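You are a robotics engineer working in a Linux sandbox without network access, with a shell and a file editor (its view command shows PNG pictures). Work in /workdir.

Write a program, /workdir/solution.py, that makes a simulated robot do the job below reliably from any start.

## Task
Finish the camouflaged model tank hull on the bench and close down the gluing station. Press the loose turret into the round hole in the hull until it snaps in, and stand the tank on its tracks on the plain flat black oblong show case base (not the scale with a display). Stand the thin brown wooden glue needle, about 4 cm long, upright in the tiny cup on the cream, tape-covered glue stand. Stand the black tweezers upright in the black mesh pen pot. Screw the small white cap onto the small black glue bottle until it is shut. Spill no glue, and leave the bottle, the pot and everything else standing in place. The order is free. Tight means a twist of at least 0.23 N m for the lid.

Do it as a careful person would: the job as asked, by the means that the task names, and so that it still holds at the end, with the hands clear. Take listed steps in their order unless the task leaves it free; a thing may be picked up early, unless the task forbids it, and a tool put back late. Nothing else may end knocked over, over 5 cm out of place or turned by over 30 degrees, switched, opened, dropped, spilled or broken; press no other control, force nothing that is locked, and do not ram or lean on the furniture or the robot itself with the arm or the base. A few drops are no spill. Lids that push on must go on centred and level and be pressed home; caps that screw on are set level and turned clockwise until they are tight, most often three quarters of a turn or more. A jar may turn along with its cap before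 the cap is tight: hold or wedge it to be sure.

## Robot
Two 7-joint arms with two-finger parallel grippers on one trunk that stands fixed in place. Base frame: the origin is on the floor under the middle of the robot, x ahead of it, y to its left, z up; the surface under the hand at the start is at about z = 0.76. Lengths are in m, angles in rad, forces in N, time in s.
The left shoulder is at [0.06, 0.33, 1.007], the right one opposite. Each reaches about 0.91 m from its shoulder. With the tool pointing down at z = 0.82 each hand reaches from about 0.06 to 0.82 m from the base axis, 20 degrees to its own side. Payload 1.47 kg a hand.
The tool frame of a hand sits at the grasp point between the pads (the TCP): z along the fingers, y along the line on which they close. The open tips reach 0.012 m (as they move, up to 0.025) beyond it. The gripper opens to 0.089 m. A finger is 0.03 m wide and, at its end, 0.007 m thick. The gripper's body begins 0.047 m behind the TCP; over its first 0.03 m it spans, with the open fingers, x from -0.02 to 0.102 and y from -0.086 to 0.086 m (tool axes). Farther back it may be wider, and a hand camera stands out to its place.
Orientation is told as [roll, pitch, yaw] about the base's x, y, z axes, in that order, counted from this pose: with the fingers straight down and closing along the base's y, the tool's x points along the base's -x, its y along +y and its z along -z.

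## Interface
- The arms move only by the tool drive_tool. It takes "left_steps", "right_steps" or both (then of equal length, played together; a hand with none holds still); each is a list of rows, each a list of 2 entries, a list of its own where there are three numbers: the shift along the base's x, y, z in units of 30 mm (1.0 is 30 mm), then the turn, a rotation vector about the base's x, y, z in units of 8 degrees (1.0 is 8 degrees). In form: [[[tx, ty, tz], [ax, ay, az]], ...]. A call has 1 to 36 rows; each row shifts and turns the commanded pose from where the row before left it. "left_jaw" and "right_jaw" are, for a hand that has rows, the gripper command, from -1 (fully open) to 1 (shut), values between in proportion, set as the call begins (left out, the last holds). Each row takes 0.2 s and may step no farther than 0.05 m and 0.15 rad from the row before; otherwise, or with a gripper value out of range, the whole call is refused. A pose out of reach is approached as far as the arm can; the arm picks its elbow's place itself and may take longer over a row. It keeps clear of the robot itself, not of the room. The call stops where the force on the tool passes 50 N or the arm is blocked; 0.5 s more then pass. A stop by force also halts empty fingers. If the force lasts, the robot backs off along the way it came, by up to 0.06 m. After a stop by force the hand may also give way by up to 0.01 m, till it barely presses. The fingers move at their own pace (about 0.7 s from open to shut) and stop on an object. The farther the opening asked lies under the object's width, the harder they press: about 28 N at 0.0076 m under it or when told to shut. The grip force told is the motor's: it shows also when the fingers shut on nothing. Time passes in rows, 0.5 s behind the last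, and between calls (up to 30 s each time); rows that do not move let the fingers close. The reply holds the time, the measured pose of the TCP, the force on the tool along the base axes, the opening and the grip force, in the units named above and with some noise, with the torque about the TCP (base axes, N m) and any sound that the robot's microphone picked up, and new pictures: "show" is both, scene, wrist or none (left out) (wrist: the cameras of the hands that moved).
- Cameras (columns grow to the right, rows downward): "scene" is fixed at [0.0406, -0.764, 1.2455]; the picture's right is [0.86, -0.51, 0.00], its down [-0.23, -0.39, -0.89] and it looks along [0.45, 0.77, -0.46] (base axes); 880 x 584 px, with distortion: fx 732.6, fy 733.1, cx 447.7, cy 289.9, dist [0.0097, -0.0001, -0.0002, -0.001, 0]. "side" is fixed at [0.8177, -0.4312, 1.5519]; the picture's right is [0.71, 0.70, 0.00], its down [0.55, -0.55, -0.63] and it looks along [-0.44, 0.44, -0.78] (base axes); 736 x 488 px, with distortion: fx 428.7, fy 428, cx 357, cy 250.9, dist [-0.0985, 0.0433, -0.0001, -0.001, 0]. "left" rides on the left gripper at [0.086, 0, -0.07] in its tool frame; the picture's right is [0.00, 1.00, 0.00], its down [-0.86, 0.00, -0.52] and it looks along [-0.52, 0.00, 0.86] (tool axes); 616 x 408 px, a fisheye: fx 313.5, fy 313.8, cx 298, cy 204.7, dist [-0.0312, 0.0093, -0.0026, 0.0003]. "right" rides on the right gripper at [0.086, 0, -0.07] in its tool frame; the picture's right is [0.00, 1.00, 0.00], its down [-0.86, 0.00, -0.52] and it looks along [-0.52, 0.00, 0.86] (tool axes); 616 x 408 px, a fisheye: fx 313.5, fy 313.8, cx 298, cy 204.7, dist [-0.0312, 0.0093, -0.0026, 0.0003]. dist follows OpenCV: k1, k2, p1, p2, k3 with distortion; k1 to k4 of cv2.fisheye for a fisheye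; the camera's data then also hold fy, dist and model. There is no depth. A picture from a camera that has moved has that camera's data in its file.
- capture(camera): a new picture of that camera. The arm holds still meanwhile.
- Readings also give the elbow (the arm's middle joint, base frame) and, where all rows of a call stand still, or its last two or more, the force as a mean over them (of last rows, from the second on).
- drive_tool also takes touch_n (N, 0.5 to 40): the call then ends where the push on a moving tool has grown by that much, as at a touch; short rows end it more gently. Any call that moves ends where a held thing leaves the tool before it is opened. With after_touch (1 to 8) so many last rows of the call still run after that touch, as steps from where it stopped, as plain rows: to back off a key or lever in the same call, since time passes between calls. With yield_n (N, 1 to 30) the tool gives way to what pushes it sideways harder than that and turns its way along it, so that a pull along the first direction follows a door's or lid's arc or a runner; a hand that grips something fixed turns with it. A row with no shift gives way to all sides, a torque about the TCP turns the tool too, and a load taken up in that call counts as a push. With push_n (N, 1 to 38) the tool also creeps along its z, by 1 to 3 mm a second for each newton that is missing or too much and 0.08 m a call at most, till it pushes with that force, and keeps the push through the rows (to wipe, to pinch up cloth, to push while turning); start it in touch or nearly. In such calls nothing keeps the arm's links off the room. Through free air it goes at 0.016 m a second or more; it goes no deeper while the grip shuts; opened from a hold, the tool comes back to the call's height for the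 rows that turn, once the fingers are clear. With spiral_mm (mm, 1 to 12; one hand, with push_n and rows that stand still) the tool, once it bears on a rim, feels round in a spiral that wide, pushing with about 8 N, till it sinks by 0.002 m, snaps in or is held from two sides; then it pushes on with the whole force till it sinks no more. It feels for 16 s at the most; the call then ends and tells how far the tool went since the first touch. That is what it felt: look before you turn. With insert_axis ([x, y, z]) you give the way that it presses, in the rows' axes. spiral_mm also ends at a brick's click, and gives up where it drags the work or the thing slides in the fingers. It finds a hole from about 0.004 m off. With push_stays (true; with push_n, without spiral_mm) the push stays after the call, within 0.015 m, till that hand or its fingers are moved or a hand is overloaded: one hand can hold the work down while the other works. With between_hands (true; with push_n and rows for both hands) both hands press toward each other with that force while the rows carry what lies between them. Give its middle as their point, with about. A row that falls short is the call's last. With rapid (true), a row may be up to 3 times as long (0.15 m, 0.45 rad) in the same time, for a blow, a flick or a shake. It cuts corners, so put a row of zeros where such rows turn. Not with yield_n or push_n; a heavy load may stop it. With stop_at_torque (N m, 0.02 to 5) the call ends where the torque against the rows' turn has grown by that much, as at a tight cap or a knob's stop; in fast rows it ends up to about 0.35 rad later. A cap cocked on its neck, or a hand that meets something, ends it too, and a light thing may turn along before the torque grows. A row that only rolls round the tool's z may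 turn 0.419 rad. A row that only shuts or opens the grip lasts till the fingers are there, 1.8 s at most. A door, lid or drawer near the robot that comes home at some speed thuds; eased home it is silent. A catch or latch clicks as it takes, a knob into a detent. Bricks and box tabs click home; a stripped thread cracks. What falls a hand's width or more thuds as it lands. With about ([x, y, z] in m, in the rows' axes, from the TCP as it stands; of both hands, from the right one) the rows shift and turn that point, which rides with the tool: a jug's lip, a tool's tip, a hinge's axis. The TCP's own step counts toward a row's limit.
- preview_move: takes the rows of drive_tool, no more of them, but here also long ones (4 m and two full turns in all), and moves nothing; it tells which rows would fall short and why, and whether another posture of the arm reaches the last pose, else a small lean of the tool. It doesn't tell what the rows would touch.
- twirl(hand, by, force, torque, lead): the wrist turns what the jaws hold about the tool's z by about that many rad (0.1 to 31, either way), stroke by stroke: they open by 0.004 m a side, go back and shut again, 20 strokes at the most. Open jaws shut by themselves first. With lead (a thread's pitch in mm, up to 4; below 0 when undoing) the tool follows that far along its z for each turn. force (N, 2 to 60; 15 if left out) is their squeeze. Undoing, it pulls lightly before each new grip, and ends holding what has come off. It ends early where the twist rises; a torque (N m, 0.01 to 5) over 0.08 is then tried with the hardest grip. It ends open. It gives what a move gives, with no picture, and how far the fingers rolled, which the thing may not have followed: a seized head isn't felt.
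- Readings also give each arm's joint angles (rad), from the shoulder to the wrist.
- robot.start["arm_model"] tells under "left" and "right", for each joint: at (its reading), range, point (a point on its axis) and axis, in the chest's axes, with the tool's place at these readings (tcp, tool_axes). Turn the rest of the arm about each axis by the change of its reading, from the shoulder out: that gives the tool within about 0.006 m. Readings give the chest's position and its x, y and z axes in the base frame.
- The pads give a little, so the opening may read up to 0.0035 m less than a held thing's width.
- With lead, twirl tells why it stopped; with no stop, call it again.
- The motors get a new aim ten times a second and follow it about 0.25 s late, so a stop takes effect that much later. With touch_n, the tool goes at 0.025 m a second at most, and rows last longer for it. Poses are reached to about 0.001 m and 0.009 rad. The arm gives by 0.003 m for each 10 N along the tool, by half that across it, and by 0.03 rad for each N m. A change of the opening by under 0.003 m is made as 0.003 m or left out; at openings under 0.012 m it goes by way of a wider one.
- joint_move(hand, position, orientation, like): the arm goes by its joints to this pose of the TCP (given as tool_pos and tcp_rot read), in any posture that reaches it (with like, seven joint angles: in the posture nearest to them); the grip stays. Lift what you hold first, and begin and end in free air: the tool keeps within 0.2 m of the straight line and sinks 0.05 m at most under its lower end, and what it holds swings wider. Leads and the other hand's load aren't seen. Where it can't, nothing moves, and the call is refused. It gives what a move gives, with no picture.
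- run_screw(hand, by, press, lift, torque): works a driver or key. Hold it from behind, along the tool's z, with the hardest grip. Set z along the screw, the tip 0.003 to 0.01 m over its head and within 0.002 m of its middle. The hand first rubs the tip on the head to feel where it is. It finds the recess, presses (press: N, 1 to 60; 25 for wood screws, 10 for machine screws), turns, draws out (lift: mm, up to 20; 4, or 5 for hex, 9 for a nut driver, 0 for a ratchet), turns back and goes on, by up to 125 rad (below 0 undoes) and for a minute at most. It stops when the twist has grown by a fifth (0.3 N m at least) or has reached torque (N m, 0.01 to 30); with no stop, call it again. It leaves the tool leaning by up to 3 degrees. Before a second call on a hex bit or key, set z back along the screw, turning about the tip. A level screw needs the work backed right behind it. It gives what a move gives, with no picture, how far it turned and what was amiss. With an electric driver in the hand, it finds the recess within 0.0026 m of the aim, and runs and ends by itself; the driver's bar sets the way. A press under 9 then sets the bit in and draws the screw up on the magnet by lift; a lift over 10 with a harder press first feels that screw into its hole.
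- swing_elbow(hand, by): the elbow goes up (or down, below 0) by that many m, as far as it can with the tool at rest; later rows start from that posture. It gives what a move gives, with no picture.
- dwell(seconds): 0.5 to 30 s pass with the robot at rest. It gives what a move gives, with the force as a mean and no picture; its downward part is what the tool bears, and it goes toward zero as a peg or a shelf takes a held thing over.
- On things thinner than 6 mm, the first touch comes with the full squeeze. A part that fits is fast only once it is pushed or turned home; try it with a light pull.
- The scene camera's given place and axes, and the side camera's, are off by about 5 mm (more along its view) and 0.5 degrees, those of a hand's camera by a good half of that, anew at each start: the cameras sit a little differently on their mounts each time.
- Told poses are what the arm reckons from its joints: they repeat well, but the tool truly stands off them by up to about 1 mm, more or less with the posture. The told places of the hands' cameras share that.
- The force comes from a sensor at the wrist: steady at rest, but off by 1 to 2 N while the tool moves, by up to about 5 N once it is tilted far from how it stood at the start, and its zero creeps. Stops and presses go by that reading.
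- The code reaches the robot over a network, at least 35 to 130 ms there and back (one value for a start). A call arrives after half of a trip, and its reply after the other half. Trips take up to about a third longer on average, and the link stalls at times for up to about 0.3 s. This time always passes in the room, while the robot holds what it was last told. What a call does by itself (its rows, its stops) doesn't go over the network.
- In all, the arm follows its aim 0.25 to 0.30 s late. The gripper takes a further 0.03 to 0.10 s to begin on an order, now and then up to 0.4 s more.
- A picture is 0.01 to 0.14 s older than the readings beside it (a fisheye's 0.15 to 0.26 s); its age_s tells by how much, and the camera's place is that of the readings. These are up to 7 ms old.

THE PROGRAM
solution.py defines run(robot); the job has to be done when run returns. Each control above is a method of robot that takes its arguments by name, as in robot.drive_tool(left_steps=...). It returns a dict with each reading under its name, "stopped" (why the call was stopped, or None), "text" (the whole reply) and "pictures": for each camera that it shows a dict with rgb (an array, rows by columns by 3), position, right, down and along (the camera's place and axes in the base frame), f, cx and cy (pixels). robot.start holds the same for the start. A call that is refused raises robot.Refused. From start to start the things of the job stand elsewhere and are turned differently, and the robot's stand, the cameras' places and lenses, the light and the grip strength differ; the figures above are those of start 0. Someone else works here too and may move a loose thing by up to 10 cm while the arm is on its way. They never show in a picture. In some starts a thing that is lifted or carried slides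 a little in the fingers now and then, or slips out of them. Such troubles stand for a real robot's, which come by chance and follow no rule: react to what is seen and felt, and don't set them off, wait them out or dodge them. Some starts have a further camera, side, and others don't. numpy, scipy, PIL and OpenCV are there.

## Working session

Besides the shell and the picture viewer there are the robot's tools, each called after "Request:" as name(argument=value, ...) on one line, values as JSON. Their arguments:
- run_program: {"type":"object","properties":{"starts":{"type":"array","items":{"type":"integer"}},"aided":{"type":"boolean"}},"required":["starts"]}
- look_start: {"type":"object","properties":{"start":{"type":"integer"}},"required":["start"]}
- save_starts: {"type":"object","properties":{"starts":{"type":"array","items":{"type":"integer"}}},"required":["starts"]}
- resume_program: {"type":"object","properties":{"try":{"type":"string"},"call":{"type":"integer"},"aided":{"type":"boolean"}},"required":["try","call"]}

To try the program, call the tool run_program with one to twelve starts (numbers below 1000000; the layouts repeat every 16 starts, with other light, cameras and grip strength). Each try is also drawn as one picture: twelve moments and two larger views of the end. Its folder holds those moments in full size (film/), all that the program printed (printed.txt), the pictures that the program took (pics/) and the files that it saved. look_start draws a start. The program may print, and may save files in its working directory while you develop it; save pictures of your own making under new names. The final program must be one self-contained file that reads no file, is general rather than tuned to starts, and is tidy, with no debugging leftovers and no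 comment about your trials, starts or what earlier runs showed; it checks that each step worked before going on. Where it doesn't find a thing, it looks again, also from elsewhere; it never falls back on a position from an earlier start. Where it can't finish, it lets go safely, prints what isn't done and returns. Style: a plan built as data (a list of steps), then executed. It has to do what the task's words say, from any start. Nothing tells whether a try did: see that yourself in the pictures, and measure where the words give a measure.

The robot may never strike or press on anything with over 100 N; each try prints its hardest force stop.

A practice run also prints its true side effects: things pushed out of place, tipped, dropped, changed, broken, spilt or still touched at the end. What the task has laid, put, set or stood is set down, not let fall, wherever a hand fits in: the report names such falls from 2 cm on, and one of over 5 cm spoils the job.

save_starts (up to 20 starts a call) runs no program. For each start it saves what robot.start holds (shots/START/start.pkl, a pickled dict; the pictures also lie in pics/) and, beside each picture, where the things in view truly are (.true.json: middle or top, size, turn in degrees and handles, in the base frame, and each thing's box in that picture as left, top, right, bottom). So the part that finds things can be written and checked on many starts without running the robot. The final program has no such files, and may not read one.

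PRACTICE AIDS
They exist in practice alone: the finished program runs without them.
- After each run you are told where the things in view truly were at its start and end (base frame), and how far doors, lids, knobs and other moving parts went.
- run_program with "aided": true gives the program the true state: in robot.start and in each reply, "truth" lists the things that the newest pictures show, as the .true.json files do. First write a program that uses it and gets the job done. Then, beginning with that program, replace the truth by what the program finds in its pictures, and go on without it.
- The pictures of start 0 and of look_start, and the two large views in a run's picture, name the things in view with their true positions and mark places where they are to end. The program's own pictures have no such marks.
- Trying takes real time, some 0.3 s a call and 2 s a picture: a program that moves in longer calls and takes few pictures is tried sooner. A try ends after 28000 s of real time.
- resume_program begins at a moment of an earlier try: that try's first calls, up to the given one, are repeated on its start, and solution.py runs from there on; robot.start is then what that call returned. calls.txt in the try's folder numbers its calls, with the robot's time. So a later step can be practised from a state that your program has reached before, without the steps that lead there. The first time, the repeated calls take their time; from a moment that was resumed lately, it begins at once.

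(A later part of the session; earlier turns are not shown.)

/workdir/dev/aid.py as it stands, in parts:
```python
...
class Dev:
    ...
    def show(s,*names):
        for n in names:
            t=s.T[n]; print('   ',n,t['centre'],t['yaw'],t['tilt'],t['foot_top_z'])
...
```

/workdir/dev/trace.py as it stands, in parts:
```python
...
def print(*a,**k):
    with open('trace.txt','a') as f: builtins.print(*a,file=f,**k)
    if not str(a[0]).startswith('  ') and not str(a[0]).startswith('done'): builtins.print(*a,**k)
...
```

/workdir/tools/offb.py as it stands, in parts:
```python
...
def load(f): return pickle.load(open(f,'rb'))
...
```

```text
truly, at the start (base frame, m): model tank hull middle [0.394, 0.142, 0.771], turned 180.0 degrees; case top [0.306, 0.272, 0.772], turned -76.0 degrees; glue needle middle [0.273, 0.175, 0.762], turned -90.0 degrees; glue cup top [0.331, 0.009, 0.779], turned -90.0 degrees; black tweezers middle [0.319, -0.256, 0.764], turned -10.0 degrees; pen pot top [0.635, -0.199, 0.764], turned 160.0 degrees; lens glue bottle middle [0.513, -0.223, 0.796], turned -59.0 degrees; curing box power switch middle [0.495, -0.315, 0.866], turned to 8.0 degrees (shut 8.0, open -8.0); model stowage box middle [0.405, 0.08, 0.761], turned 20.0 degrees; foil snippet middle [0.416, 0.058, 0.76], its own corners [[0.408, 0.067, 0.76], [0.406, 0.051, 0.76], [0.424, 0.049, 0.76], [0.426, 0.065, 0.76]], 100% lying open; foil offcut middle [0.458, 0.051, 0.76], its own corners [[0.43, 0.091, 0.76], [0.439, 0.007, 0.76], [0.483, 0.011, 0.76], [0.485, 0.097, 0.76]], 100% lying open; show case middle [0.306, 0.272, 0.766], turned -76.0 degrees; foil snippet middle [0.415, 0.038, 0.76], its own corners [[0.405, 0.042, 0.76], [0.407, 0.03, 0.76], [0.425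, 0.034, 0.76], [0.423, 0.046, 0.76]], 100% lying open; lid middle [0.48, -0.17, 0.768], turned -90.0 degrees; model road wheel middle [0.376, 0.023, 0.762], turned -69.0 degrees; used foil sheet middle [0.36, -0.162, 0.76], its own corners [[0.309, -0.143, 0.76], [0.323, -0.201, 0.76], [0.41, -0.181, 0.76], [0.397, -0.122, 0.76]], 100% lying open
truly, at the end (base frame, m): model tank hull middle [0.301, 0.269, 0.783], turned 103.0 degrees; case top [0.306, 0.272, 0.772], turned -76.0 degrees; glue needle middle [0.329, 0.009, 0.795], turned 91.0 degrees; glue cup top [0.331, 0.009, 0.779], turned -90.0 degrees; black tweezers middle [0.619, -0.178, 0.833], turned -57.0 degrees; pen pot top [0.635, -0.198, 0.764], turned 160.0 degrees; lens glue bottle middle [0.513, -0.221, 0.796], turned -61.0 degrees; curing box start button middle [0.495, -0.44, 0.867], slid to -0.0 (shut 0.0, open 0.004); curing box power switch middle [0.495, -0.315, 0.866], turned to 8.0 degrees (shut 8.0, open -8.0); nearly empty bag of model parts middle [0.325, 0.404, 0.765]; model turret middle [0.331, 0.276, 0.796], turned 102.0 degrees; curing box cord middle [0.367, -0.574, 0.775]; curing box middle [0.55, -0.38, 0.812], turned -90.0 degrees; show case middle [0.306, 0.272, 0.766], turned -76.0 degrees; dusting brush middle [0.462, 0.395, 0.765], turned -86.0 degrees; curing box drawer middle [0.499, -0.38, 0.782], slid to 0.0 (shut 0.0, open 0.15)
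truly, parts that move: curing box power switch turns from 8 (shut) to -8 (open) degrees: 8 at the start, 8 to 8 on the way, 8 at the end; curing box start button slides from 0 (shut) to 4 (open) mm: -0 at the start, -0 to -0 on the way, -0 at the end; zero button slides from 0 (shut) to 4 (open) mm: -0 at the start, -0 to -0 on the way, -0 at the end; count button slides from 0 (shut) to 5 (open) mm: -0 at the start, -0 to -0 on the way, -0 at the end; curing box drawer slides from 0 (shut) to 150 (open) mm: 0 at the start, 0 to 0 on the way, 0 at the end; fume fan switch turns from 8 (shut) to -8 (open) degrees: 8 at the start, 8 to 8 on the way, 8 at the end; black tweezers leaf turns from 0 (shut) to 2 (open) degrees: -0 at the start, -0 to 0.6 on the way, -0 at the end; fan rotor turns from 0 (shut) to 360 (open) degrees: 0 at the start, 0 to 0 on the way, 0 at the end
done: set the cap on the bottle
done: screw the cap tight
done: stand the tweezers in the pen pot
done: stand the needle in the glue cup
done: set the turret into the hull
done: press the turret home
done: stand the tank on the show case base

start 78: the program ran to its end; ended at 548 s after 317 calls; force stops 0; side effects: none; picture: runs/070_start78/film.png
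truly, at the start (base frame, m): model tank hull middle [0.43, 0.169, 0.771], turned 161.0 degrees; case top [0.256, 0.253, 0.773], turned -64.0 degrees; glue needle middle [0.273, 0.175, 0.762], turned -90.0 degrees; glue cup top [0.331, 0.009, 0.779], turned -90.0 degrees; black tweezers middle [0.201, -0.209, 0.764], turned -85.0 degrees; pen pot top [0.583, -0.211, 0.764], turned 180.0 degrees; lens glue bottle middle [0.413, -0.244, 0.796], turned 124.0 degrees; curing box power switch middle [0.495, -0.315, 0.866], turned to 8.0 degrees (shut 8.0, open -8.0); lid middle [0.48, -0.17, 0.768], turned -90.0 degrees; pen pot middle [0.583, -0.211, 0.809], turned 180.0 degrees; used foil sheet middle [0.36, -0.162, 0.76], its own corners [[0.309, -0.143, 0.76], [0.323, -0.201, 0.76], [0.41, -0.181, 0.76], [0.397, -0.122, 0.76]], 100% lying open; holographic foil sheet middle [0.345, -0.091, 0.76], its own corners [[0.282, -0.065, 0.76], [0.299, -0.142, 0.765], [0.408, -0.118, 0.76], [0.391, -0.04, 0.76]], 100% lying open; model road wheel middle [0.384, -0.03, 0.766], turned 83.0 degrees; model hatch middle [0.37, -0.029, 0.765], turned 3.0 degrees; small parts tin middle [0.38, -0.016, 0.769], turned -90.0 degrees; model road wheel middle [0.396, -0.008, 0.766], turned 87.0 degrees
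truly, at the end (base frame, m): model tank hull middle [0.251, 0.254, 0.784], turned 112.0 degrees; case top [0.256, 0.253, 0.773], turned -64.0 degrees; glue needle middle [0.329, 0.008, 0.795], turned -104.0 degrees; glue cup top [0.331, 0.009, 0.779], turned -90.0 degrees; black tweezers middle [0.611, -0.207, 0.833], turned 180.0 degrees; pen pot top [0.585, -0.211, 0.764], turned -179.0 degrees; lens glue bottle middle [0.415, -0.242, 0.796], turned 115.0 degrees; curing box start button middle [0.495, -0.44, 0.867], slid to -0.0 (shut 0.0, open 0.004); curing box power switch middle [0.495, -0.315, 0.866], turned to 8.0 degrees (shut 8.0, open -8.0); nearly empty bag of model parts middle [0.325, 0.404, 0.765]; lid middle [0.415, -0.242, 0.829], turned 33.0 degrees; model turret middle [0.279, 0.266, 0.797], turned 114.0 degrees; curing box cord middle [0.367, -0.574, 0.775]; curing box middle [0.55, -0.38, 0.812], turned -90.0 degrees; dusting brush middle [0.462, 0.395, 0.765], turned -86.0 degrees; curing box drawer middle [0.499, -0.38, 0.782], slid to 0.0 (shut 0.0, open 0.15)
truly, parts that move: curing box power switch turns from 8 (shut) to -8 (open) degrees: 8 at the start, 8 to 8 on the way, 8 at the end; curing box start button slides from 0 (shut) to 4 (open) mm: -0 at the start, -0 to -0 on the way, -0 at the end; zero button slides from 0 (shut) to 4 (open) mm: -0 at the start, -0 to -0 on the way, -0 at the end; count button slides from 0 (shut) to 5 (open) mm: -0 at the start, -0 to -0 on the way, -0 at the end; curing box drawer slides from 0 (shut) to 150 (open) mm: 0 at the start, 0 to 0 on the way, 0 at the end; fume fan switch turns from 8 (shut) to -8 (open) degrees: 8 at the start, 8 to 8 on the way, 8 at the end; black tweezers leaf turns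 from 0 (shut) to 2 (open) degrees: -0 at the start, -0 to 0.2 on the way, -0 at the end; fan rotor turns from 0 (shut) to 360 (open) degrees: 0 at the start, 0 to 0 on the way, 0 at the end
done: set the cap on the bottle
done: screw the cap tight
done: stand the tweezers in the pen pot
done: stand the needle in the glue cup
done: set the turret into the hull
done: press the turret home
done: stand the tank on the show case base

start 79: the program ran to its end; ended at 965 s after 607 calls; force stops 0; side effects: none; picture: runs/070_start79/film.png
truly, at the start (base frame, m): model tank hull middle [0.426, 0.087, 0.771], turned -79.0 degrees; case top [0.28, 0.229, 0.772], turned 91.0 degrees; glue needle middle [0.273, 0.125, 0.762], turned -90.0 degrees; glue cup top [0.331, -0.041, 0.779], turned -90.0 degrees; black tweezers middle [0.278, -0.301, 0.764], turned -85.0 degrees; pen pot top [0.552, -0.252, 0.764], turned 14.0 degrees; lens glue bottle middle [0.396, -0.309, 0.796], turned -72.0 degrees; curing box power switch middle [0.495, -0.365, 0.866], turned to 8.0 degrees (shut 8.0, open -8.0); curing box start button middle [0.495, -0.49, 0.867], slid to -0.0 (shut 0.0, open 0.004); curing box middle [0.55, -0.43, 0.812], turned -90.0 degrees; curing box drawer middle [0.499, -0.43, 0.782], slid to 0.0 (shut 0.0, open 0.15); pen pot middle [0.552, -0.252, 0.809], turned 14.0 degrees; model stowage box middle [0.405, 0.03, 0.761], turned 20.0 degrees; lid middle [0.48, -0.22, 0.768], turned -90.0 degrees; foil snippet middle [0.416, 0.008, 0.76], its own corners [[0.408, 0.017, 0.76], [0.406, 0.001, 0.76], [0.424, -0.001, 0.76], [0.426, 0.015, 0.76]], 100% lying open; foil snippet middle [0.415, -0.012, 0.76], its own corners [[0.405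, -0.008, 0.76], [0.407, -0.02, 0.76], [0.425, -0.016, 0.76], [0.423, -0.004, 0.76]], 100% lying open
truly, at the end (base frame, m): model tank hull middle [0.285, 0.224, 0.783], turned -88.0 degrees; case top [0.278, 0.223, 0.772], turned 92.0 degrees; glue needle middle [0.329, -0.043, 0.795], turned -164.0 degrees; glue cup top [0.331, -0.041, 0.779], turned -90.0 degrees; black tweezers middle [0.573, -0.237, 0.832], turned -151.0 degrees; pen pot top [0.552, -0.252, 0.764], turned 14.0 degrees; lens glue bottle middle [0.399, -0.309, 0.796], turned -80.0 degrees; curing box start button middle [0.495, -0.49, 0.867], slid to -0.0 (shut 0.0, open 0.004); curing box power switch middle [0.495, -0.365, 0.866], turned to 8.0 degrees (shut 8.0, open -8.0); lid middle [0.399, -0.309, 0.829], turned 2.0 degrees; nearly empty bag of model parts middle [0.325, 0.354, 0.765]; curing box middle [0.55, -0.43, 0.812], turned -90.0 degrees; model turret middle [0.255, 0.222, 0.796], turned -86.0 degrees; curing box drawer middle [0.499, -0.43, 0.782], slid to 0.0 (shut 0.0, open 0.15); curing box cord middle [0.367, -0.624, 0.775]; dusting brush middle [0.462, 0.345, 0.765], turned -86.0 degrees
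truly, parts that move: curing box power switch turns from 8 (shut) to -8 (open) degrees: 8 at the start, 8 to 8 on the way, 8 at the end; curing box start button slides from 0 (shut) to 4 (open) mm: -0 at the start, -0 to -0 on the way, -0 at the end; curing box drawer slides from 0 (shut) to 150 (open) mm: 0 at the start, 0 to 0 on the way, 0 at the end; zero button slides from 0 (shut) to 4 (open) mm: -0 at the start, -0 to -0 on the way, -0 at the end; count button slides from 0 (shut) to 5 (open) mm: -0 at the start, -0 to -0 on the way, -0 at the end; black tweezers leaf turns from 0 (shut) to 2 (open) degrees: -0 at the start, -0 to -0 on the way, -0 at the end; fume fan switch turns from 8 (shut) to -8 (open) degrees: 8 at the start, 8 to 8 on the way, 8 at the end; fan rotor turns from 0 (shut) to 360 (open) degrees: 0 at the start, 0 to 0 on the way, 0 at the end
setback, set the cap on the bottle: no arm can get there
done: set the cap on the bottle
done: screw the cap tight
done: stand the tweezers in the pen pot
setback, stand the needle in the glue cup: the needle slipped out of the fingers
setback, stand the needle in the glue cup: no filled cup is to be seen
done: stand the needle in the glue cup
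done: set the turret into the hull
done: press the turret home
setback, stand the tank on the show case base: the tank slipped out of the fingers
setback, stand the tank on the show case base: no tank on its base is to be seen
done: stand the tank on the show case base

start 80: the program ran to its end; ended at 579 s after 364 calls; force stops 0; side effects: none; picture: runs/070_start80/film.png
truly, at the start (base frame, m): model tank hull middle [0.368, 0.074, 0.771], turned -106.0 degrees; case top [0.316, 0.19, 0.772], turned -86.0 degrees; glue needle middle [0.273, 0.125, 0.762], turned -90.0 degrees; glue cup top [0.331, -0.041, 0.779], turned -90.0 degrees; black tweezers middle [0.264, -0.289, 0.764], turned -65.0 degrees; pen pot top [0.62, -0.237, 0.764], turned 113.0 degrees; lens glue bottle middle [0.664, -0.089, 0.796], turned 116.0 degrees; curing box power switch middle [0.495, -0.365, 0.866], turned to 8.0 degrees (shut 8.0, open -8.0); foil snippet middle [0.416, 0.008, 0.76], its own corners [[0.408, 0.017, 0.76], [0.406, 0.001, 0.76], [0.424, -0.001, 0.76], [0.426, 0.015, 0.76]], 100% lying open; foil offcut middle [0.458, 0.001, 0.76], its own corners [[0.43, 0.041, 0.76], [0.439, -0.043, 0.76], [0.483, -0.039, 0.76], [0.485, 0.047, 0.76]], 100% lying open; used foil sheet middle [0.36, -0.212, 0.76], its own corners [[0.309, -0.193, 0.76], [0.323, -0.251, 0.76], [0.41, -0.231, 0.76], [0.397, -0.172, 0.76]], 100% lying open; lid middle [0.48, -0.22, 0.768], turned -90.0 degrees; foil snippet middle [0.415, -0.012, 0.76], its own corners [[0.405, -0.008, 0.76], [0.407, -0.02, 0.76], [0.425, -0.016, 0.76], [0.423, -0.004, 0.76]], 100% lying open; show case middle [0.316, 0.19, 0.766], turned -86.0 degrees; model road wheel middle [0.376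, -0.027, 0.762], turned -69.0 degrees; holographic foil sheet middle [0.345, -0.141, 0.76], its own corners [[0.282, -0.115, 0.76], [0.299, -0.192, 0.765], [0.408, -0.168, 0.76], [0.391, -0.09, 0.76]], 100% lying open
truly, at the end (base frame, m): model tank hull middle [0.32, 0.191, 0.783], turned -88.0 degrees; case top [0.316, 0.19, 0.772], turned -86.0 degrees; glue needle middle [0.329, -0.042, 0.795], turned -73.0 degrees; glue cup top [0.331, -0.041, 0.779], turned -90.0 degrees; black tweezers middle [0.6, -0.215, 0.833], turned -62.0 degrees; pen pot top [0.618, -0.234, 0.764], turned 113.0 degrees; lens glue bottle middle [0.669, -0.084, 0.796], turned 105.0 degrees; curing box start button middle [0.495, -0.49, 0.867], slid to -0.0 (shut 0.0, open 0.004); curing box power switch middle [0.495, -0.365, 0.866], turned to 8.0 degrees (shut 8.0, open -8.0); nearly empty bag of model parts middle [0.325, 0.354, 0.765]; curing box middle [0.55, -0.43, 0.812], turned -90.0 degrees; curing box drawer middle [0.499, -0.43, 0.782], slid to 0.0 (shut 0.0, open 0.15); curing box cord middle [0.367, -0.624, 0.775]; dusting brush middle [0.462, 0.345, 0.765], turned -86.0 degrees; model turret middle [0.29, 0.189, 0.796], turned -87.0 degrees; inspection card middle [0.49, 0.52, 0.76], turned -97.0 degrees
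truly, parts that move: curing box power switch turns from 8 (shut) to -8 (open) degrees: 8 at the start, 8 to 8 on the way, 8 at the end; curing box start button slides from 0 (shut) to 4 (open) mm: -0 at the start, -0 to -0 on the way, -0 at the end; zero button slides from 0 (shut) to 4 (open) mm: -0 at the start, -0 to -0 on the way, -0 at the end; count button slides from 0 (shut) to 5 (open) mm: -0 at the start, -0 to -0 on the way, -0 at the end; black tweezers leaf turns from 0 (shut) to 2 (open) degrees: -0 at the start, -0 to -0 on the way, -0 at the end; curing box drawer slides from 0 (shut) to 150 (open) mm: 0 at the start, 0 to 0 on the way, 0 at the end; fume fan switch turns from 8 (shut) to -8 (open) degrees: 8 at the start, 8 to 8 on the way, 8 at the end; fan rotor turns from 0 (shut) to 360 (open) degrees: 0 at the start, 0 to 0 on the way, 0 at the end
done: set the cap on the bottle
done: screw the cap tight
done: stand the tweezers in the pen pot
done: stand the needle in the glue cup
done: set the turret into the hull
done: press the turret home
done: stand the tank on the show case base

start 81: the program ran to its end; ended at 544 s after 321 calls; force stops 0; side effects: none; picture: runs/070_start81/film.png
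truly, at the start (base frame, m): model tank hull middle [0.353, 0.042, 0.771], turned -99.0 degrees; case top [0.33, 0.17, 0.772], turned -90.0 degrees; glue needle middle [0.273, 0.075, 0.762], turned -90.0 degrees; glue cup top [0.331, -0.091, 0.779], turned -90.0 degrees; black tweezers middle [0.227, -0.172, 0.764], turned 82.0 degrees; pen pot top [0.638, -0.321, 0.764], turned 98.0 degrees; lens glue bottle middle [0.622, -0.211, 0.796], turned 130.0 degrees; curing box power switch middle [0.495, -0.415, 0.866], turned to 8.0 degrees (shut 8.0, open -8.0); lid middle [0.48, -0.27, 0.768], turned -90.0 degrees; used foil sheet middle [0.36, -0.262, 0.76], its own corners [[0.309, -0.243, 0.76], [0.323, -0.301, 0.76], [0.41, -0.281, 0.76], [0.397, -0.222, 0.76]], 100% lying open; holographic foil sheet middle [0.345, -0.191, 0.76], its own corners [[0.282, -0.165, 0.76], [0.299, -0.242, 0.765], [0.408, -0.218, 0.76], [0.391, -0.14, 0.76]], 100% lying open; clear backing film middle [0.288, -0.246, 0.76], its own corners [[0.271, -0.224, 0.76], [0.284, -0.273, 0.76], [0.305, -0.267, 0.76], [0.292, -0.219, 0.76]], 100% lying open; model road wheel middle [0.384, -0.13, 0.766], turned 83.0 degrees; curing box middle [0.55, -0.48, 0.812], turned -90.0 degrees; model hatch middle [0.37, -0.129, 0.765], turned 3.0 degrees; curing box start button middle [0.495, -0.54, 0.867], slid to -0.0 (shut 0.0, open 0.004)
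truly, at the end (base frame, m): model tank hull middle [0.336, 0.169, 0.783], turned -93.0 degrees; case top [0.33, 0.17, 0.772], turned -90.0 degrees; glue needle middle [0.329, -0.092, 0.795], turned -75.0 degrees; glue cup top [0.331, -0.091, 0.779], turned -90.0 degrees; black tweezers middle [0.663, -0.331, 0.833], turned 144.0 degrees; pen pot top [0.639, -0.321, 0.764], turned 98.0 degrees; lens glue bottle middle [0.626, -0.21, 0.796], turned 121.0 degrees; curing box power switch middle [0.495, -0.415, 0.866], turned to 8.0 degrees (shut 8.0, open -8.0); curing box start button middle [0.495, -0.54, 0.867], slid to -0.0 (shut 0.0, open 0.004); nearly empty bag of model parts middle [0.325, 0.304, 0.765]; curing box middle [0.55, -0.48, 0.812], turned -90.0 degrees; curing box drawer middle [0.499, -0.48, 0.782], slid to 0.0 (shut 0.0, open 0.15); model road wheel middle [0.23, -0.266, 0.762], turned 22.0 degrees; used foil sheet middle [0.36, -0.262, 0.76], its own corners [[0.309, -0.243, 0.76], [0.323, -0.301, 0.76], [0.41, -0.281, 0.76], [0.397, -0.222, 0.76]], 100% lying open; model road wheel middle [0.216, -0.268, 0.762], turned 50.0 degrees; clear backing film middle [0.288, -0.246, 0.76], its own corners [[0.271, -0.224, 0.76], [0.284, -0.273, 0.76], [0.305, -0.267, 0.76], [0.292, -0.219, 0.76]], 100% lying open
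truly, parts that move: curing box power switch turns from 8 (shut) to -8 (open) degrees: 8 at the start, 8 to 8 on the way, 8 at the end; curing box start button slides from 0 (shut) to 4 (open) mm: -0 at the start, -0 to -0 on the way, -0 at the end; zero button slides from 0 (shut) to 4 (open) mm: -0 at the start, -0 to -0 on the way, -0 at the end; count button slides from 0 (shut) to 5 (open) mm: -0 at the start, -0 to -0 on the way, -0 at the end; curing box drawer slides from 0 (shut) to 150 (open) mm: 0 at the start, 0 to 0 on the way, 0 at the end; black tweezers leaf turns from 0 (shut) to 2 (open) degrees: -0 at the start, -0 to 1.9 on the way, -0 at the end; fume fan switch turns from 8 (shut) to -8 (open) degrees: 8 at the start, 8 to 8 on the way, 8 at the end; fan rotor turns from 0 (shut) to 360 (open) degrees: 0 at the start, 0 to 0 on the way, 0 at the end
done: set the cap on the bottle
done: screw the cap tight
done: stand the tweezers in the pen pot
done: stand the needle in the glue cup
done: set the turret into the hull
done: press the turret home
done: stand the tank on the show case base

start 82: the program ran to its end; ended at 524 s after 308 calls; force stops 0; side effects: none; picture: runs/070_start82/film.png
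truly, at the start (base frame, m): model tank hull middle [0.396, 0.051, 0.771], turned -95.0 degrees; case top [0.304, 0.191, 0.772], turned 77.0 degrees; glue needle middle [0.323, 0.125, 0.762], turned -90.0 degrees; glue cup top [0.381, -0.041, 0.779], turned -90.0 degrees; black tweezers middle [0.342, -0.275, 0.764], turned -18.0 degrees; pen pot top [0.607, -0.259, 0.764], turned 80.0 degrees; lens glue bottle middle [0.489, 0.08, 0.796], turned 86.0 degrees; curing box power switch middle [0.545, -0.365, 0.866], turned to 8.0 degrees (shut 8.0, open -8.0); used foil sheet middle [0.41, -0.212, 0.76], its own corners [[0.359, -0.193, 0.76], [0.373, -0.251, 0.76], [0.46, -0.231, 0.76], [0.447, -0.172, 0.76]], 100% lying open; holographic foil sheet middle [0.395, -0.141, 0.76], its own corners [[0.332, -0.115, 0.76], [0.349, -0.192, 0.765], [0.458, -0.168, 0.76], [0.441, -0.09, 0.76]], 100% lying open; clear backing film middle [0.338, -0.196, 0.76], its own corners [[0.321, -0.174, 0.76], [0.334, -0.223, 0.76], [0.355, -0.217, 0.76], [0.342, -0.169, 0.76]], 100% lying open; lid middle [0.53, -0.22, 0.768], turned -90.0 degrees; black tweezers leaf middle [0.335, -0.269, 0.764], turned to -0.0 degrees (shut 0.0, open 2.0); model road wheel middle [0.434, -0.08, 0.766], turned 83.0 degrees; model hatch middle [0.425, -0.071, 0.765], turned -7.0 degrees; model stowage box middle [0.415, -0.069, 0.766], turned -61.0 degrees
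truly, at the end (base frame, m): model tank hull middle [0.309, 0.191, 0.783], turned -105.0 degrees; case top [0.304, 0.191, 0.772], turned 77.0 degrees; glue needle middle [0.379, -0.042, 0.795], turned -76.0 degrees; glue cup top [0.381, -0.041, 0.779], turned -90.0 degrees; black tweezers middle [0.63, -0.248, 0.832], turned -149.0 degrees; pen pot top [0.607, -0.259, 0.764], turned 80.0 degrees; lens glue bottle middle [0.493, 0.082, 0.796], turned 75.0 degrees; curing box start button middle [0.545, -0.49, 0.867], slid to -0.0 (shut 0.0, open 0.004); curing box power switch middle [0.545, -0.365, 0.866], turned to 8.0 degrees (shut 8.0, open -8.0); nearly empty bag of model parts middle [0.375, 0.354, 0.765]; model turret middle [0.28, 0.199, 0.796], turned -105.0 degrees; curing box cord middle [0.417, -0.624, 0.775]; curing box middle [0.6, -0.43, 0.812], turned -90.0 degrees; curing box drawer middle [0.549, -0.43, 0.782], slid to 0.0 (shut 0.0, open 0.15); model road wheel middle [0.266, -0.218, 0.762], turned 50.0 degrees; model road wheel middle [0.28, -0.216, 0.762], turned 22.0 degrees
truly, parts that move: curing box power switch turns from 8 (shut) to -8 (open) degrees: 8 at the start, 8 to 8 on the way, 8 at the end; black tweezers leaf turns from 0 (shut) to 2 (open) degrees: -0 at the start, -0 to 0.3 on the way, -0 at the end; curing box start button slides from 0 (shut) to 4 (open) mm: -0 at the start, -0 to -0 on the way, -0 at the end; zero button slides from 0 (shut) to 4 (open) mm: -0 at the start, -0 to -0 on the way, -0 at the end; count button slides from 0 (shut) to 5 (open) mm: -0 at the start, -0 to -0 on the way, -0 at the end; bench scale tare button slides from 0 (shut) to 2 (open) mm: -0 at the start, -0 to -0 on the way, -0 at the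 end; curing box drawer slides from 0 (shut) to 150 (open) mm: 0 at the start, 0 to 0 on the way, 0 at the end; fume fan switch turns from 8 (shut) to -8 (open) degrees: 8 at the start, 8 to 8 on the way, 8 at the end
done: set the cap on the bottle
done: screw the cap tight
done: stand the tweezers in the pen pot
done: stand the needle in the glue cup
done: set the turret into the hull
done: press the turret home
done: stand the tank on the show case base

start 83: the program ran to its end; ended at 497 s after 297 calls; force stops 0; side effects: none; picture: runs/070_start83/film.png
truly, at the start (base frame, m): model tank hull middle [0.365, 0.127, 0.771], turned 93.0 degrees; case top [0.33, 0.22, 0.772], turned -90.0 degrees; glue needle middle [0.273, 0.125, 0.762], turned -90.0 degrees; glue cup top [0.331, -0.041, 0.779], turned -90.0 degrees; black tweezers middle [0.227, -0.122, 0.764], turned 82.0 degrees; pen pot top [0.651, -0.196, 0.764], turned -66.0 degrees; lens glue bottle middle [0.438, -0.199, 0.796], turned -17.0 degrees; curing box power switch middle [0.495, -0.365, 0.866], turned to 8.0 degrees (shut 8.0, open -8.0); lid middle [0.48, -0.22, 0.768], turned -90.0 degrees; used foil sheet middle [0.36, -0.212, 0.76], its own corners [[0.309, -0.193, 0.76], [0.323, -0.251, 0.76], [0.41, -0.231, 0.76], [0.397, -0.172, 0.76]], 100% lying open; holographic foil sheet middle [0.345, -0.141, 0.76], its own corners [[0.282, -0.115, 0.76], [0.299, -0.192, 0.765], [0.408, -0.168, 0.76], [0.391, -0.09, 0.76]], 100% lying open; model road wheel middle [0.384, -0.08, 0.766], turned 83.0 degrees; small parts tin middle [0.38, -0.066, 0.769], turned -90.0 degrees; model road wheel middle [0.396, -0.058, 0.766], turned 87.0 degrees; model stowage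 box middle [0.365, -0.069, 0.766], turned -61.0 degrees; clear backing film middle [0.288, -0.196, 0.76], its own corners [[0.271, -0.174, 0.76], [0.284, -0.223, 0.76], [0.305, -0.217, 0.76], [0.292, -0.169, 0.76]], 100% lying open
truly, at the end (base frame, m): model tank hull middle [0.327, 0.22, 0.783], turned 88.0 degrees; case top [0.33, 0.22, 0.772], turned -90.0 degrees; glue needle middle [0.329, -0.042, 0.795], turned -92.0 degrees; glue cup top [0.331, -0.041, 0.779], turned -90.0 degrees; black tweezers middle [0.65, -0.222, 0.833], turned 93.0 degrees; pen pot top [0.651, -0.196, 0.764], turned -66.0 degrees; lens glue bottle middle [0.44, -0.199, 0.796], turned -20.0 degrees; curing box start button middle [0.495, -0.49, 0.867], slid to -0.0 (shut 0.0, open 0.004); curing box power switch middle [0.495, -0.365, 0.866], turned to 8.0 degrees (shut 8.0, open -8.0); nearly empty bag of model parts middle [0.325, 0.354, 0.765]; curing box middle [0.55, -0.43, 0.812], turned -90.0 degrees; model turret middle [0.357, 0.219, 0.796], turned 88.0 degrees; curing box drawer middle [0.499, -0.43, 0.782], slid to 0.0 (shut 0.0, open 0.15); curing box cord middle [0.367, -0.624, 0.775]; lid middle [0.44, -0.199, 0.829], turned 5.0 degrees; dusting brush middle [0.462, 0.345, 0.765], turned -86.0 degrees
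truly, parts that move: curing box power switch turns from 8 (shut) to -8 (open) degrees: 8 at the start, 8 to 8 on the way, 8 at the end; curing box start button slides from 0 (shut) to 4 (open) mm: -0 at the start, -0 to -0 on the way, -0 at the end; zero button slides from 0 (shut) to 4 (open) mm: -0 at the start, -0 to -0 on the way, -0 at the end; count button slides from 0 (shut) to 5 (open) mm: -0 at the start, -0 to -0 on the way, -0 at the end; curing box drawer slides from 0 (shut) to 150 (open) mm: 0 at the start, 0 to 0 on the way, 0 at the end; fume fan switch turns from 8 (shut) to -8 (open) degrees: 8 at the start, 8 to 8 on the way, 8 at the end; fan rotor turns from 0 (shut) to 360 (open) degrees: 0 at the start, 0 to 0 on the way, 0 at the end; black tweezers leaf turns from 0 (shut) to 2 (open) degrees: -0 at the start, -0 to 0.9 on the way, -0 at the end
done: set the cap on the bottle
done: screw the cap tight
done: stand the tweezers in the pen pot
done: stand the needle in the glue cup
done: set the turret into the hull
done: press the turret home
done: stand the tank on the show case base

start 84: the program ran to its end; ended at 538 s after 316 calls; force stops 0; side effects: none; picture: runs/070_start84/film.png
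truly, at the start (base frame, m): model tank hull middle [0.409, 0.103, 0.771], turned 19.0 degrees; case top [0.38, 0.22, 0.772], turned -90.0 degrees; glue needle middle [0.323, 0.125, 0.762], turned -90.0 degrees; glue cup top [0.381, -0.041, 0.779], turned -90.0 degrees; black tweezers middle [0.317, -0.26, 0.764], turned 174.0 degrees; pen pot top [0.637, -0.195, 0.764], turned -162.0 degrees; lens glue bottle middle [0.544, -0.172, 0.796], turned -138.0 degrees; curing box power switch middle [0.545, -0.365, 0.866], turned to 8.0 degrees (shut 8.0, open -8.0); used foil sheet middle [0.41, -0.212, 0.76], its own corners [[0.359, -0.193, 0.76], [0.373, -0.251, 0.76], [0.46, -0.231, 0.76], [0.447, -0.172, 0.76]], 100% lying open; holographic foil sheet middle [0.395, -0.141, 0.76], its own corners [[0.332, -0.115, 0.76], [0.349, -0.192, 0.765], [0.458, -0.168, 0.76], [0.441, -0.09, 0.76]], 100% lying open; clear backing film middle [0.338, -0.196, 0.76], its own corners [[0.321, -0.174, 0.76], [0.334, -0.223, 0.76], [0.355, -0.217, 0.76], [0.342, -0.169, 0.76]], 100% lying open; lid middle [0.53, -0.22, 0.768], turned -90.0 degrees; model road wheel middle [0.434, -0.08, 0.766], turned 83.0 degrees; black tweezers leaf middle [0.325, -0.265, 0.764], turned to -0.0 degrees (shut 0.0, open 2.0); small parts tin middle [0.43, -0.066, 0.769], turned -90.0 degrees; model road wheel middle [0.446, -0.058, 0.766], turned 87.0 degrees
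truly, at the end (base frame, m): model tank hull middle [0.375, 0.219, 0.783], turned 88.0 degrees; case top [0.38, 0.22, 0.772], turned -90.0 degrees; glue cup top [0.381, -0.041, 0.779], turned -90.0 degrees; black tweezers middle [0.665, -0.193, 0.833], turned 178.0 degrees; pen pot top [0.64, -0.195, 0.764], turned -162.0 degrees; lens glue bottle middle [0.548, -0.168, 0.796], turned -150.0 degrees; curing box start button middle [0.545, -0.49, 0.867], slid to -0.0 (shut 0.0, open 0.004); curing box power switch middle [0.545, -0.365, 0.866], turned to 8.0 degrees (shut 8.0, open -8.0); nearly empty bag of model parts middle [0.375, 0.354, 0.765]; model turret middle [0.405, 0.218, 0.796], turned 88.0 degrees; curing box cord middle [0.417, -0.624, 0.775]; curing box middle [0.6, -0.43, 0.812], turned -90.0 degrees; curing box drawer middle [0.549, -0.43, 0.782], slid to 0.0 (shut 0.0, open 0.15); show case middle [0.38, 0.22, 0.766], turned -90.0 degrees; dusting brush middle [0.512, 0.345, 0.765], turned -86.0 degrees; clear backing film middle [0.338, -0.196, 0.76], its own corners [[0.321, -0.174, 0.76], [0.334, -0.223, 0.76], [0.355, -0.217, 0.76], [0.342, -0.169, 0.76]], 100% lying open
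truly, parts that move: curing box power switch turns from 8 (shut) to -8 (open) degrees: 8 at the start, 8 to 8 on the way, 8 at the end; black tweezers leaf turns from 0 (shut) to 2 (open) degrees: -0 at the start, -0 to -0 on the way, -0 at the end; curing box start button slides from 0 (shut) to 4 (open) mm: -0 at the start, -0 to -0 on the way, -0 at the end; zero button slides from 0 (shut) to 4 (open) mm: -0 at the start, -0 to -0 on the way, -0 at the end; count button slides from 0 (shut) to 5 (open) mm: -0 at the start, -0 to -0 on the way, -0 at the end; curing box drawer slides from 0 (shut) to 150 (open) mm: 0 at the start, 0 to 0 on the way, 0 at the end; fume fan switch turns from 8 (shut) to -8 (open) degrees: 8 at the start, 8 to 8 on the way, 8 at the end; fan rotor turns from 0 (shut) to 360 (open) degrees: 0 at the start, 0 to 0 on the way, 0 at the end
done: set the cap on the bottle
done: screw the cap tight
done: stand the tweezers in the pen pot
done: stand the needle in the glue cup
done: set the turret into the hull
done: press the turret home
done: stand the tank on the show case base

start 85: the program ran to its end; ended at 1136 s after 753 calls; force stops 1, the hardest at 50 N; side effects: none; picture: runs/070_start85/film.png
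truly, at the start (base frame, m): model tank hull middle [0.396, 0.101, 0.771], turned -95.0 degrees; case top [0.312, 0.234, 0.772], turned -99.0 degrees; glue needle middle [0.323, 0.175, 0.762], turned -90.0 degrees; glue cup top [0.381, 0.009, 0.779], turned -90.0 degrees; black tweezers middle [0.314, -0.24, 0.764], turned -115.0 degrees; pen pot top [0.637, -0.186, 0.764], turned 156.0 degrees; lens glue bottle middle [0.479, -0.094, 0.796], turned 20.0 degrees; show case middle [0.312, 0.234, 0.766], turned -99.0 degrees; holographic foil sheet middle [0.395, -0.091, 0.76], its own corners [[0.332, -0.065, 0.76], [0.349, -0.142, 0.765], [0.458, -0.118, 0.76], [0.441, -0.04, 0.76]], 100% lying open; model stowage box middle [0.455, 0.08, 0.761], turned 20.0 degrees; clear backing film middle [0.338, -0.146, 0.76], its own corners [[0.321, -0.124, 0.76], [0.334, -0.173, 0.76], [0.355, -0.167, 0.76], [0.342, -0.119, 0.76]], 100% lying open; used foil sheet middle [0.41, -0.162, 0.76], its own corners [[0.359, -0.143, 0.76], [0.373, -0.201, 0.76], [0.46, -0.181, 0.76], [0.447, -0.122, 0.76]], 100% lying open; model stowage box middle [0.415, -0.019, 0.766], turned -61.0 degrees; curing box power switch middle [0.545, -0.315, 0.866], turned to 8.0 degrees (shut 8.0, open -8.0); small parts tin middle [0.43, -0.016, 0.769], turned -90.0 degrees; model road wheel middle [0.28, -0.166, 0.762], turned 22.0 degrees
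truly, at the end (base frame, m): model tank hull middle [0.309, 0.233, 0.783], turned 81.0 degrees; case top [0.311, 0.23, 0.772], turned -99.0 degrees; glue needle middle [0.477, -0.332, 0.762], turned -82.0 degrees; glue cup top [0.381, 0.009, 0.779], turned -90.0 degrees; black tweezers middle [0.651, -0.164, 0.833], turned -120.0 degrees; pen pot top [0.637, -0.186, 0.764], turned 156.0 degrees; lens glue bottle middle [0.481, -0.093, 0.796], turned 16.0 degrees; curing box start button middle [0.547, -0.441, 0.867], slid to -0.0 (shut 0.0, open 0.004); nearly empty bag of model parts middle [0.375, 0.404, 0.765]; curing box power switch middle [0.547, -0.316, 0.866], turned to 8.0 degrees (shut 8.0, open -8.0); model turret middle [0.339, 0.228, 0.796], turned 81.0 degrees; curing box cord middle [0.417, -0.574, 0.775]; show case middle [0.311, 0.23, 0.766], turned -99.0 degrees; dusting brush middle [0.512, 0.395, 0.765], turned -86.0 degrees; curing box middle [0.602, -0.381, 0.812], turned -90.0 degrees; curing box drawer middle [0.551, -0.381, 0.782], slid to 0.0 (shut 0.0, open 0.15)
truly, parts that move: curing box power switch turns from 8 (shut) to -8 (open) degrees: 8 at the start, 8 to 8 on the way, 8 at the end; curing box start button slides from 0 (shut) to 4 (open) mm: -0 at the start, -0 to -0 on the way, -0 at the end; zero button slides from 0 (shut) to 4 (open) mm: -0 at the start, -0 to -0 on the way, -0 at the end; count button slides from 0 (shut) to 5 (open) mm: -0 at the start, -0 to -0 on the way, -0 at the end; black tweezers leaf turns from 0 (shut) to 2 (open) degrees: -0 at the start, -0 to -0 on the way, -0 at the end; curing box drawer slides from 0 (shut) to 150 (open) mm: 0 at the start, 0 to 0 on the way, 0 at the end; fume fan switch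 turns from 8 (shut) to -8 (open) degrees: 8 at the start, 8 to 8 on the way, 8 at the end; fan rotor turns from 0 (shut) to 360 (open) degrees: 0 at the start, 0 to 0 on the way, 0 at the end
done: set the cap on the bottle
done: screw the cap tight
done: stand the tweezers in the pen pot
setback, stand the needle in the glue cup: the needle slipped out of the fingers
setback, stand the needle in the glue cup: no filled cup is to be seen
setback, stand the needle in the glue cup: nowhere to be seen: needle
done: set the turret into the hull
done: press the turret home
setback, stand the tank on the show case base: the tank slipped out of the fingers
setback, stand the tank on the show case base: no tank on its base is to be seen
done: stand the tank on the show case base
setback, stand the needle in the glue cup: no arm can get there
setback, stand the needle in the glue cup: the hand met something on its way down to the needle
setback, stand the needle in the glue cup: no arm can get there
setback, stand the needle in the glue cup: the right hand was stopped in row 1 (right hand): the force on the tool passed its limit at 50 N (the readings are from after the stop); the commanded pose is now the measured one
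setback, stand the needle in the glue cup: no arm can get there
setback, stand the needle in the glue cup: the hand met something on its way down to the needle
not done: stand the needle in the glue cup
```

```bash
cd /workdir; ls runs/070_start85/film runs/070_start75/film; grep -n "left the tool\|passed its limit" runs/070_start85/calls.txt | cut -c1-250; head -5 runs/070_start85/calls.txt | cut -c1-300; ls runs/070_start85/pics | wc -l
```

```text
runs/070_start75/film:
00_0s.png
01_22s.png
02_49s.png
03_85s.png
04_112s.png
05_142s.png
06_192s.png
07_241s.png
08_299s.png
09_355s.png
10_439s.png
11_525s.png

runs/070_start85/film:
00_0s.png
01_34s.png
02_90s.png
03_134s.png
04_198s.png
05_273s.png
06_380s.png
07_520s.png
08_717s.png
09_839s.png
10_982s.png
11_1136s.png
1 0.3 s preview_move
2 3.4 s drive_tool
3 3.5 s preview_move
4 5.8 s drive_tool
5 6.9 s dwell
234
```

View /workdir/runs/070_start85/film.png

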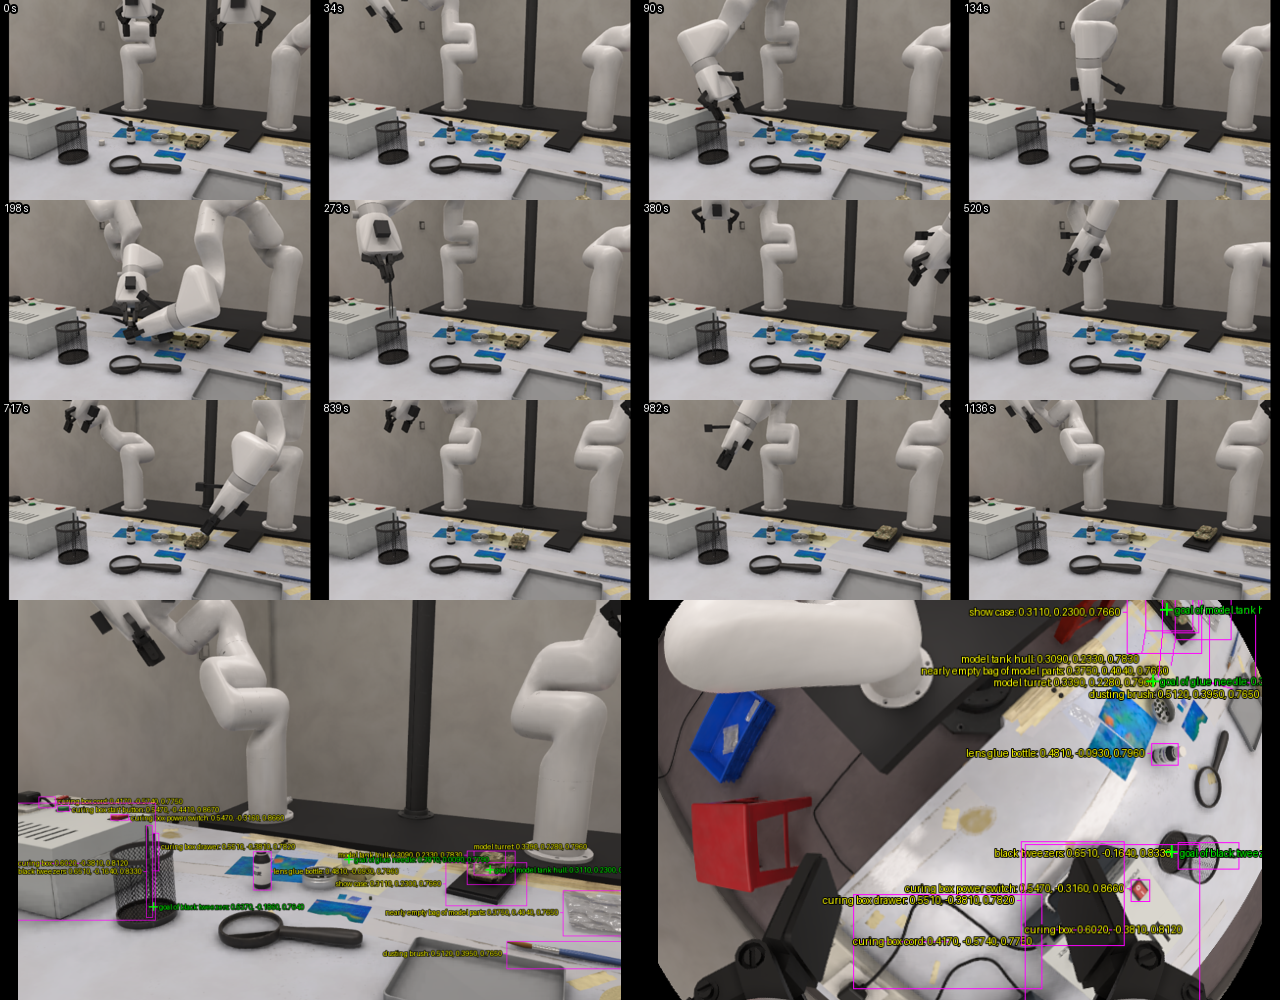

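```bash
cd /workdir; export OMP_NUM_THREADS=1; cat > dev/p1.py <<'E'
import json,glob,numpy as np,cv2,sys
d=sys.argv[1]; C={}
for l in open(d+'/calls.txt'):
    t=l.split(); C[int(t[0])]=t[1]
for f in sorted(glob.glob(d+'/pics/*.json')):
    j=json.load(open(f)); n=f.split('/')[-1][:-5]
    if 'position' in j and j['position'][2]<1.0: print(n,C.get(int(n.split('_')[0])),np.round(j['position'],3),end=' | ')
E
python3 dev/p1.py runs/070_start85; python3 -c "
import json;print(json.load(open('runs/070_start85/pics/000_left.json')))"
```

```text
063_right 112.2 [ 0.532 -0.167  0.966] | 071_right 129.4 [ 0.479 -0.093  0.93 ] | 075_right 139.7 [ 0.53  -0.169  0.995] | 105_right 192.5 [ 0.482 -0.094  0.988] | 115_left 207.0 [ 0.482 -0.095  0.979] | 155_left 285.3 [ 0.48  -0.096  0.988] | 162_right 294.6 [ 0.315 -0.241  0.93 ] | 169_right 304.2 [ 0.639 -0.188  0.975] | 173_right 315.0 [ 0.316 -0.244  0.93 ] | 199_left 354.8 [0.309 0.174 0.93 ] | 206_right 368.9 [0.387 0.008 0.948] | 210_right 373.3 [0.311 0.174 0.93 ] | 230_left 395.9 [0.385 0.009 0.965] | 237_left 405.6 [0.386 0.009 0.966] | 244_right 413.4 [0.384 0.009 0.966] | 301_left 481.4 [0.52  0.286 0.93 ] | 448_left 682.8 [0.657 0.316 0.934] | 457_left 696.3 [0.394 0.105 0.93 ] | 461_left 701.9 [0.66  0.316 0.934] | 484_left 736.8 [0.391 0.102 0.943] | 490_left 746.7 [0.391 0.101 0.929] | 514_left 783.4 [0.39  0.1   0.944] | 521_left 792.0 [0.389 0.1   0.929] | 530_right 800.5 [0.311 0.23  0.93 ] | 534_right 804.5 [0.394 0.1   0.93 ] | 550_left 825.4 [0.311 0.236 0.954] | 557_left 830.8 [0.312 0.234 0.956] | 565_left 846.5 [0.312 0.234 0.956] | 617_left 927.9 [0.392 0.106 0.93 ] | 624_right 936.2 [0.312 0.234 0.931] | 628_right 940.5 [0.394 0.106 0.93 ] | 652_right 966.6 [0.314 0.234 0.958] | 661_left 984.6 [0.518 0.286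 0.929] | 716_right 1075.4 [ 0.463 -0.332  0.929] | 732_right 1098.5 [ 0.467 -0.334  0.935] | 752_right 1134.8 [ 0.466 -0.333  0.985] | 758_right None [ 0.467 -0.332  0.985] | 768_right None [ 0.467 -0.333  0.935] | {'position': [0.3253, 0.2095, 1.1475], 'right': [0.0045, 1.0, 0.0006], 'down': [0.8557, -0.0041, 0.5175], 'along': [0.5175, -0.0018, -0.8557], 'f': 313.5, 'cx': 298.0, 'cy': 204.7, 'fy': 313.8, 'dist': [-0.0312, 0.0093, -0.0026, 0.0003], 'model': 'fisheye', 'age_s': 0.173}
```

```bash
cd /workdir; export OMP_NUM_THREADS=1; python3 - <<'E'
import cv2,numpy as np
d='runs/070_start85/pics/'
ims=[cv2.imread(d+n+'.png') for n in ('716_right','732_right','752_right','768_right')]
cv2.imwrite('view/show.png',np.vstack([np.hstack(ims[:2]),np.hstack(ims[2:])]))
E
sed -n 200,232p runs/070_start85/calls.txt | tr '\n' ';'; echo; sed -n '690,760p' runs/070_start85/calls.txt | tr '\n' ';'
```

```text
200 358.8 s drive_tool;201 359.9 s dwell;202 360.0 s capture;203 360.4 s preview_move;204 364.5 s drive_tool;205 364.9 s preview_move;206 368.9 s drive_tool;207 369.8 s drive_tool;208 370.9 s dwell;209 371.0 s capture;210 373.3 s drive_tool;211 375.0 s joint_move;212 376.6 s joint_move;213 377.5 s drive_tool;214 377.7 s preview_move;215 380.1 s drive_tool;216 381.2 s dwell;217 381.4 s capture;218 381.6 s preview_move;219 385.6 s drive_tool;220 386.5 s drive_tool;221 387.6 s dwell;222 387.7 s capture;223 388.0 s preview_move;224 390.6 s drive_tool;225 391.7 s dwell;226 391.8 s capture;227 392.1 s preview_move;228 394.7 s drive_tool;229 395.8 s dwell;230 395.9 s capture;231 396.1 s preview_move;232 400.2 s drive_tool;
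690 1032.6 s joint_move;691 1034.4 s joint_move;692 1035.3 s drive_tool;693 1036.5 s drive_tool;694 1036.9 s preview_move;695 1040.9 s drive_tool;696 1042.0 s dwell;697 1042.2 s capture;698 1042.5 s preview_move;699 1046.6 s drive_tool;700 1047.0 s preview_move;701 1051.0 s drive_tool;702 1052.1 s dwell;703 1052.2 s capture;704 1052.6 s preview_move;705 1055.5 s drive_tool;706 1060.5 s drive_tool;707 1062.5 s joint_move;708 1064.4 s joint_move;709 1066.3 s joint_move;710 1068.2 s joint_move;711 1070.1 s drive_tool;712 1071.3 s dwell;713 1071.4 s capture;714 1073.0 s drive_tool;715 1074.4 s drive_tool;716 1075.4 s drive_tool;717 1076.8 s drive_tool;718 1078.8 s drive_tool;719 1080.5 s joint_move;720 1082.2 s joint_move;721 1084.4 s joint_move;722 1085.9 s joint_move;723 1087.4 s joint_move;724 1088.2 s drive_tool;725 1089.7 s drive_tool;726 1090.0 s preview_move;727 1093.3 s drive_tool;728 1094.4 s dwell;729 1094.5 s capture;730 1094.9 s preview_move;731 1098.2 s drive_tool;732 1098.5 s preview_move;733 1101.8 s drive_tool;734 1102.9 s dwell;735 1103.0 s capture;736 1103.4 s preview_move;737 1106.6 s drive_tool;738 1112.1 s drive_tool;739 1114.8 s joint_move;740 1117.4 s joint_move;741 1120.0 s joint_move;742 1121.2 s drive_tool;743 1122.4 s dwell;744 1122.5 s capture;745 1124.1 s drive_tool;746 1126.7 s drive_tool;747 1127.6 s drive_tool;748 1128.7 s drive_tool;749 1129.8 s drive_tool;750 1130.8 s drive_tool;751 1131.1 s preview_move;752 1134.8 s drive_tool;753 1136.2 s drive_tool;
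```

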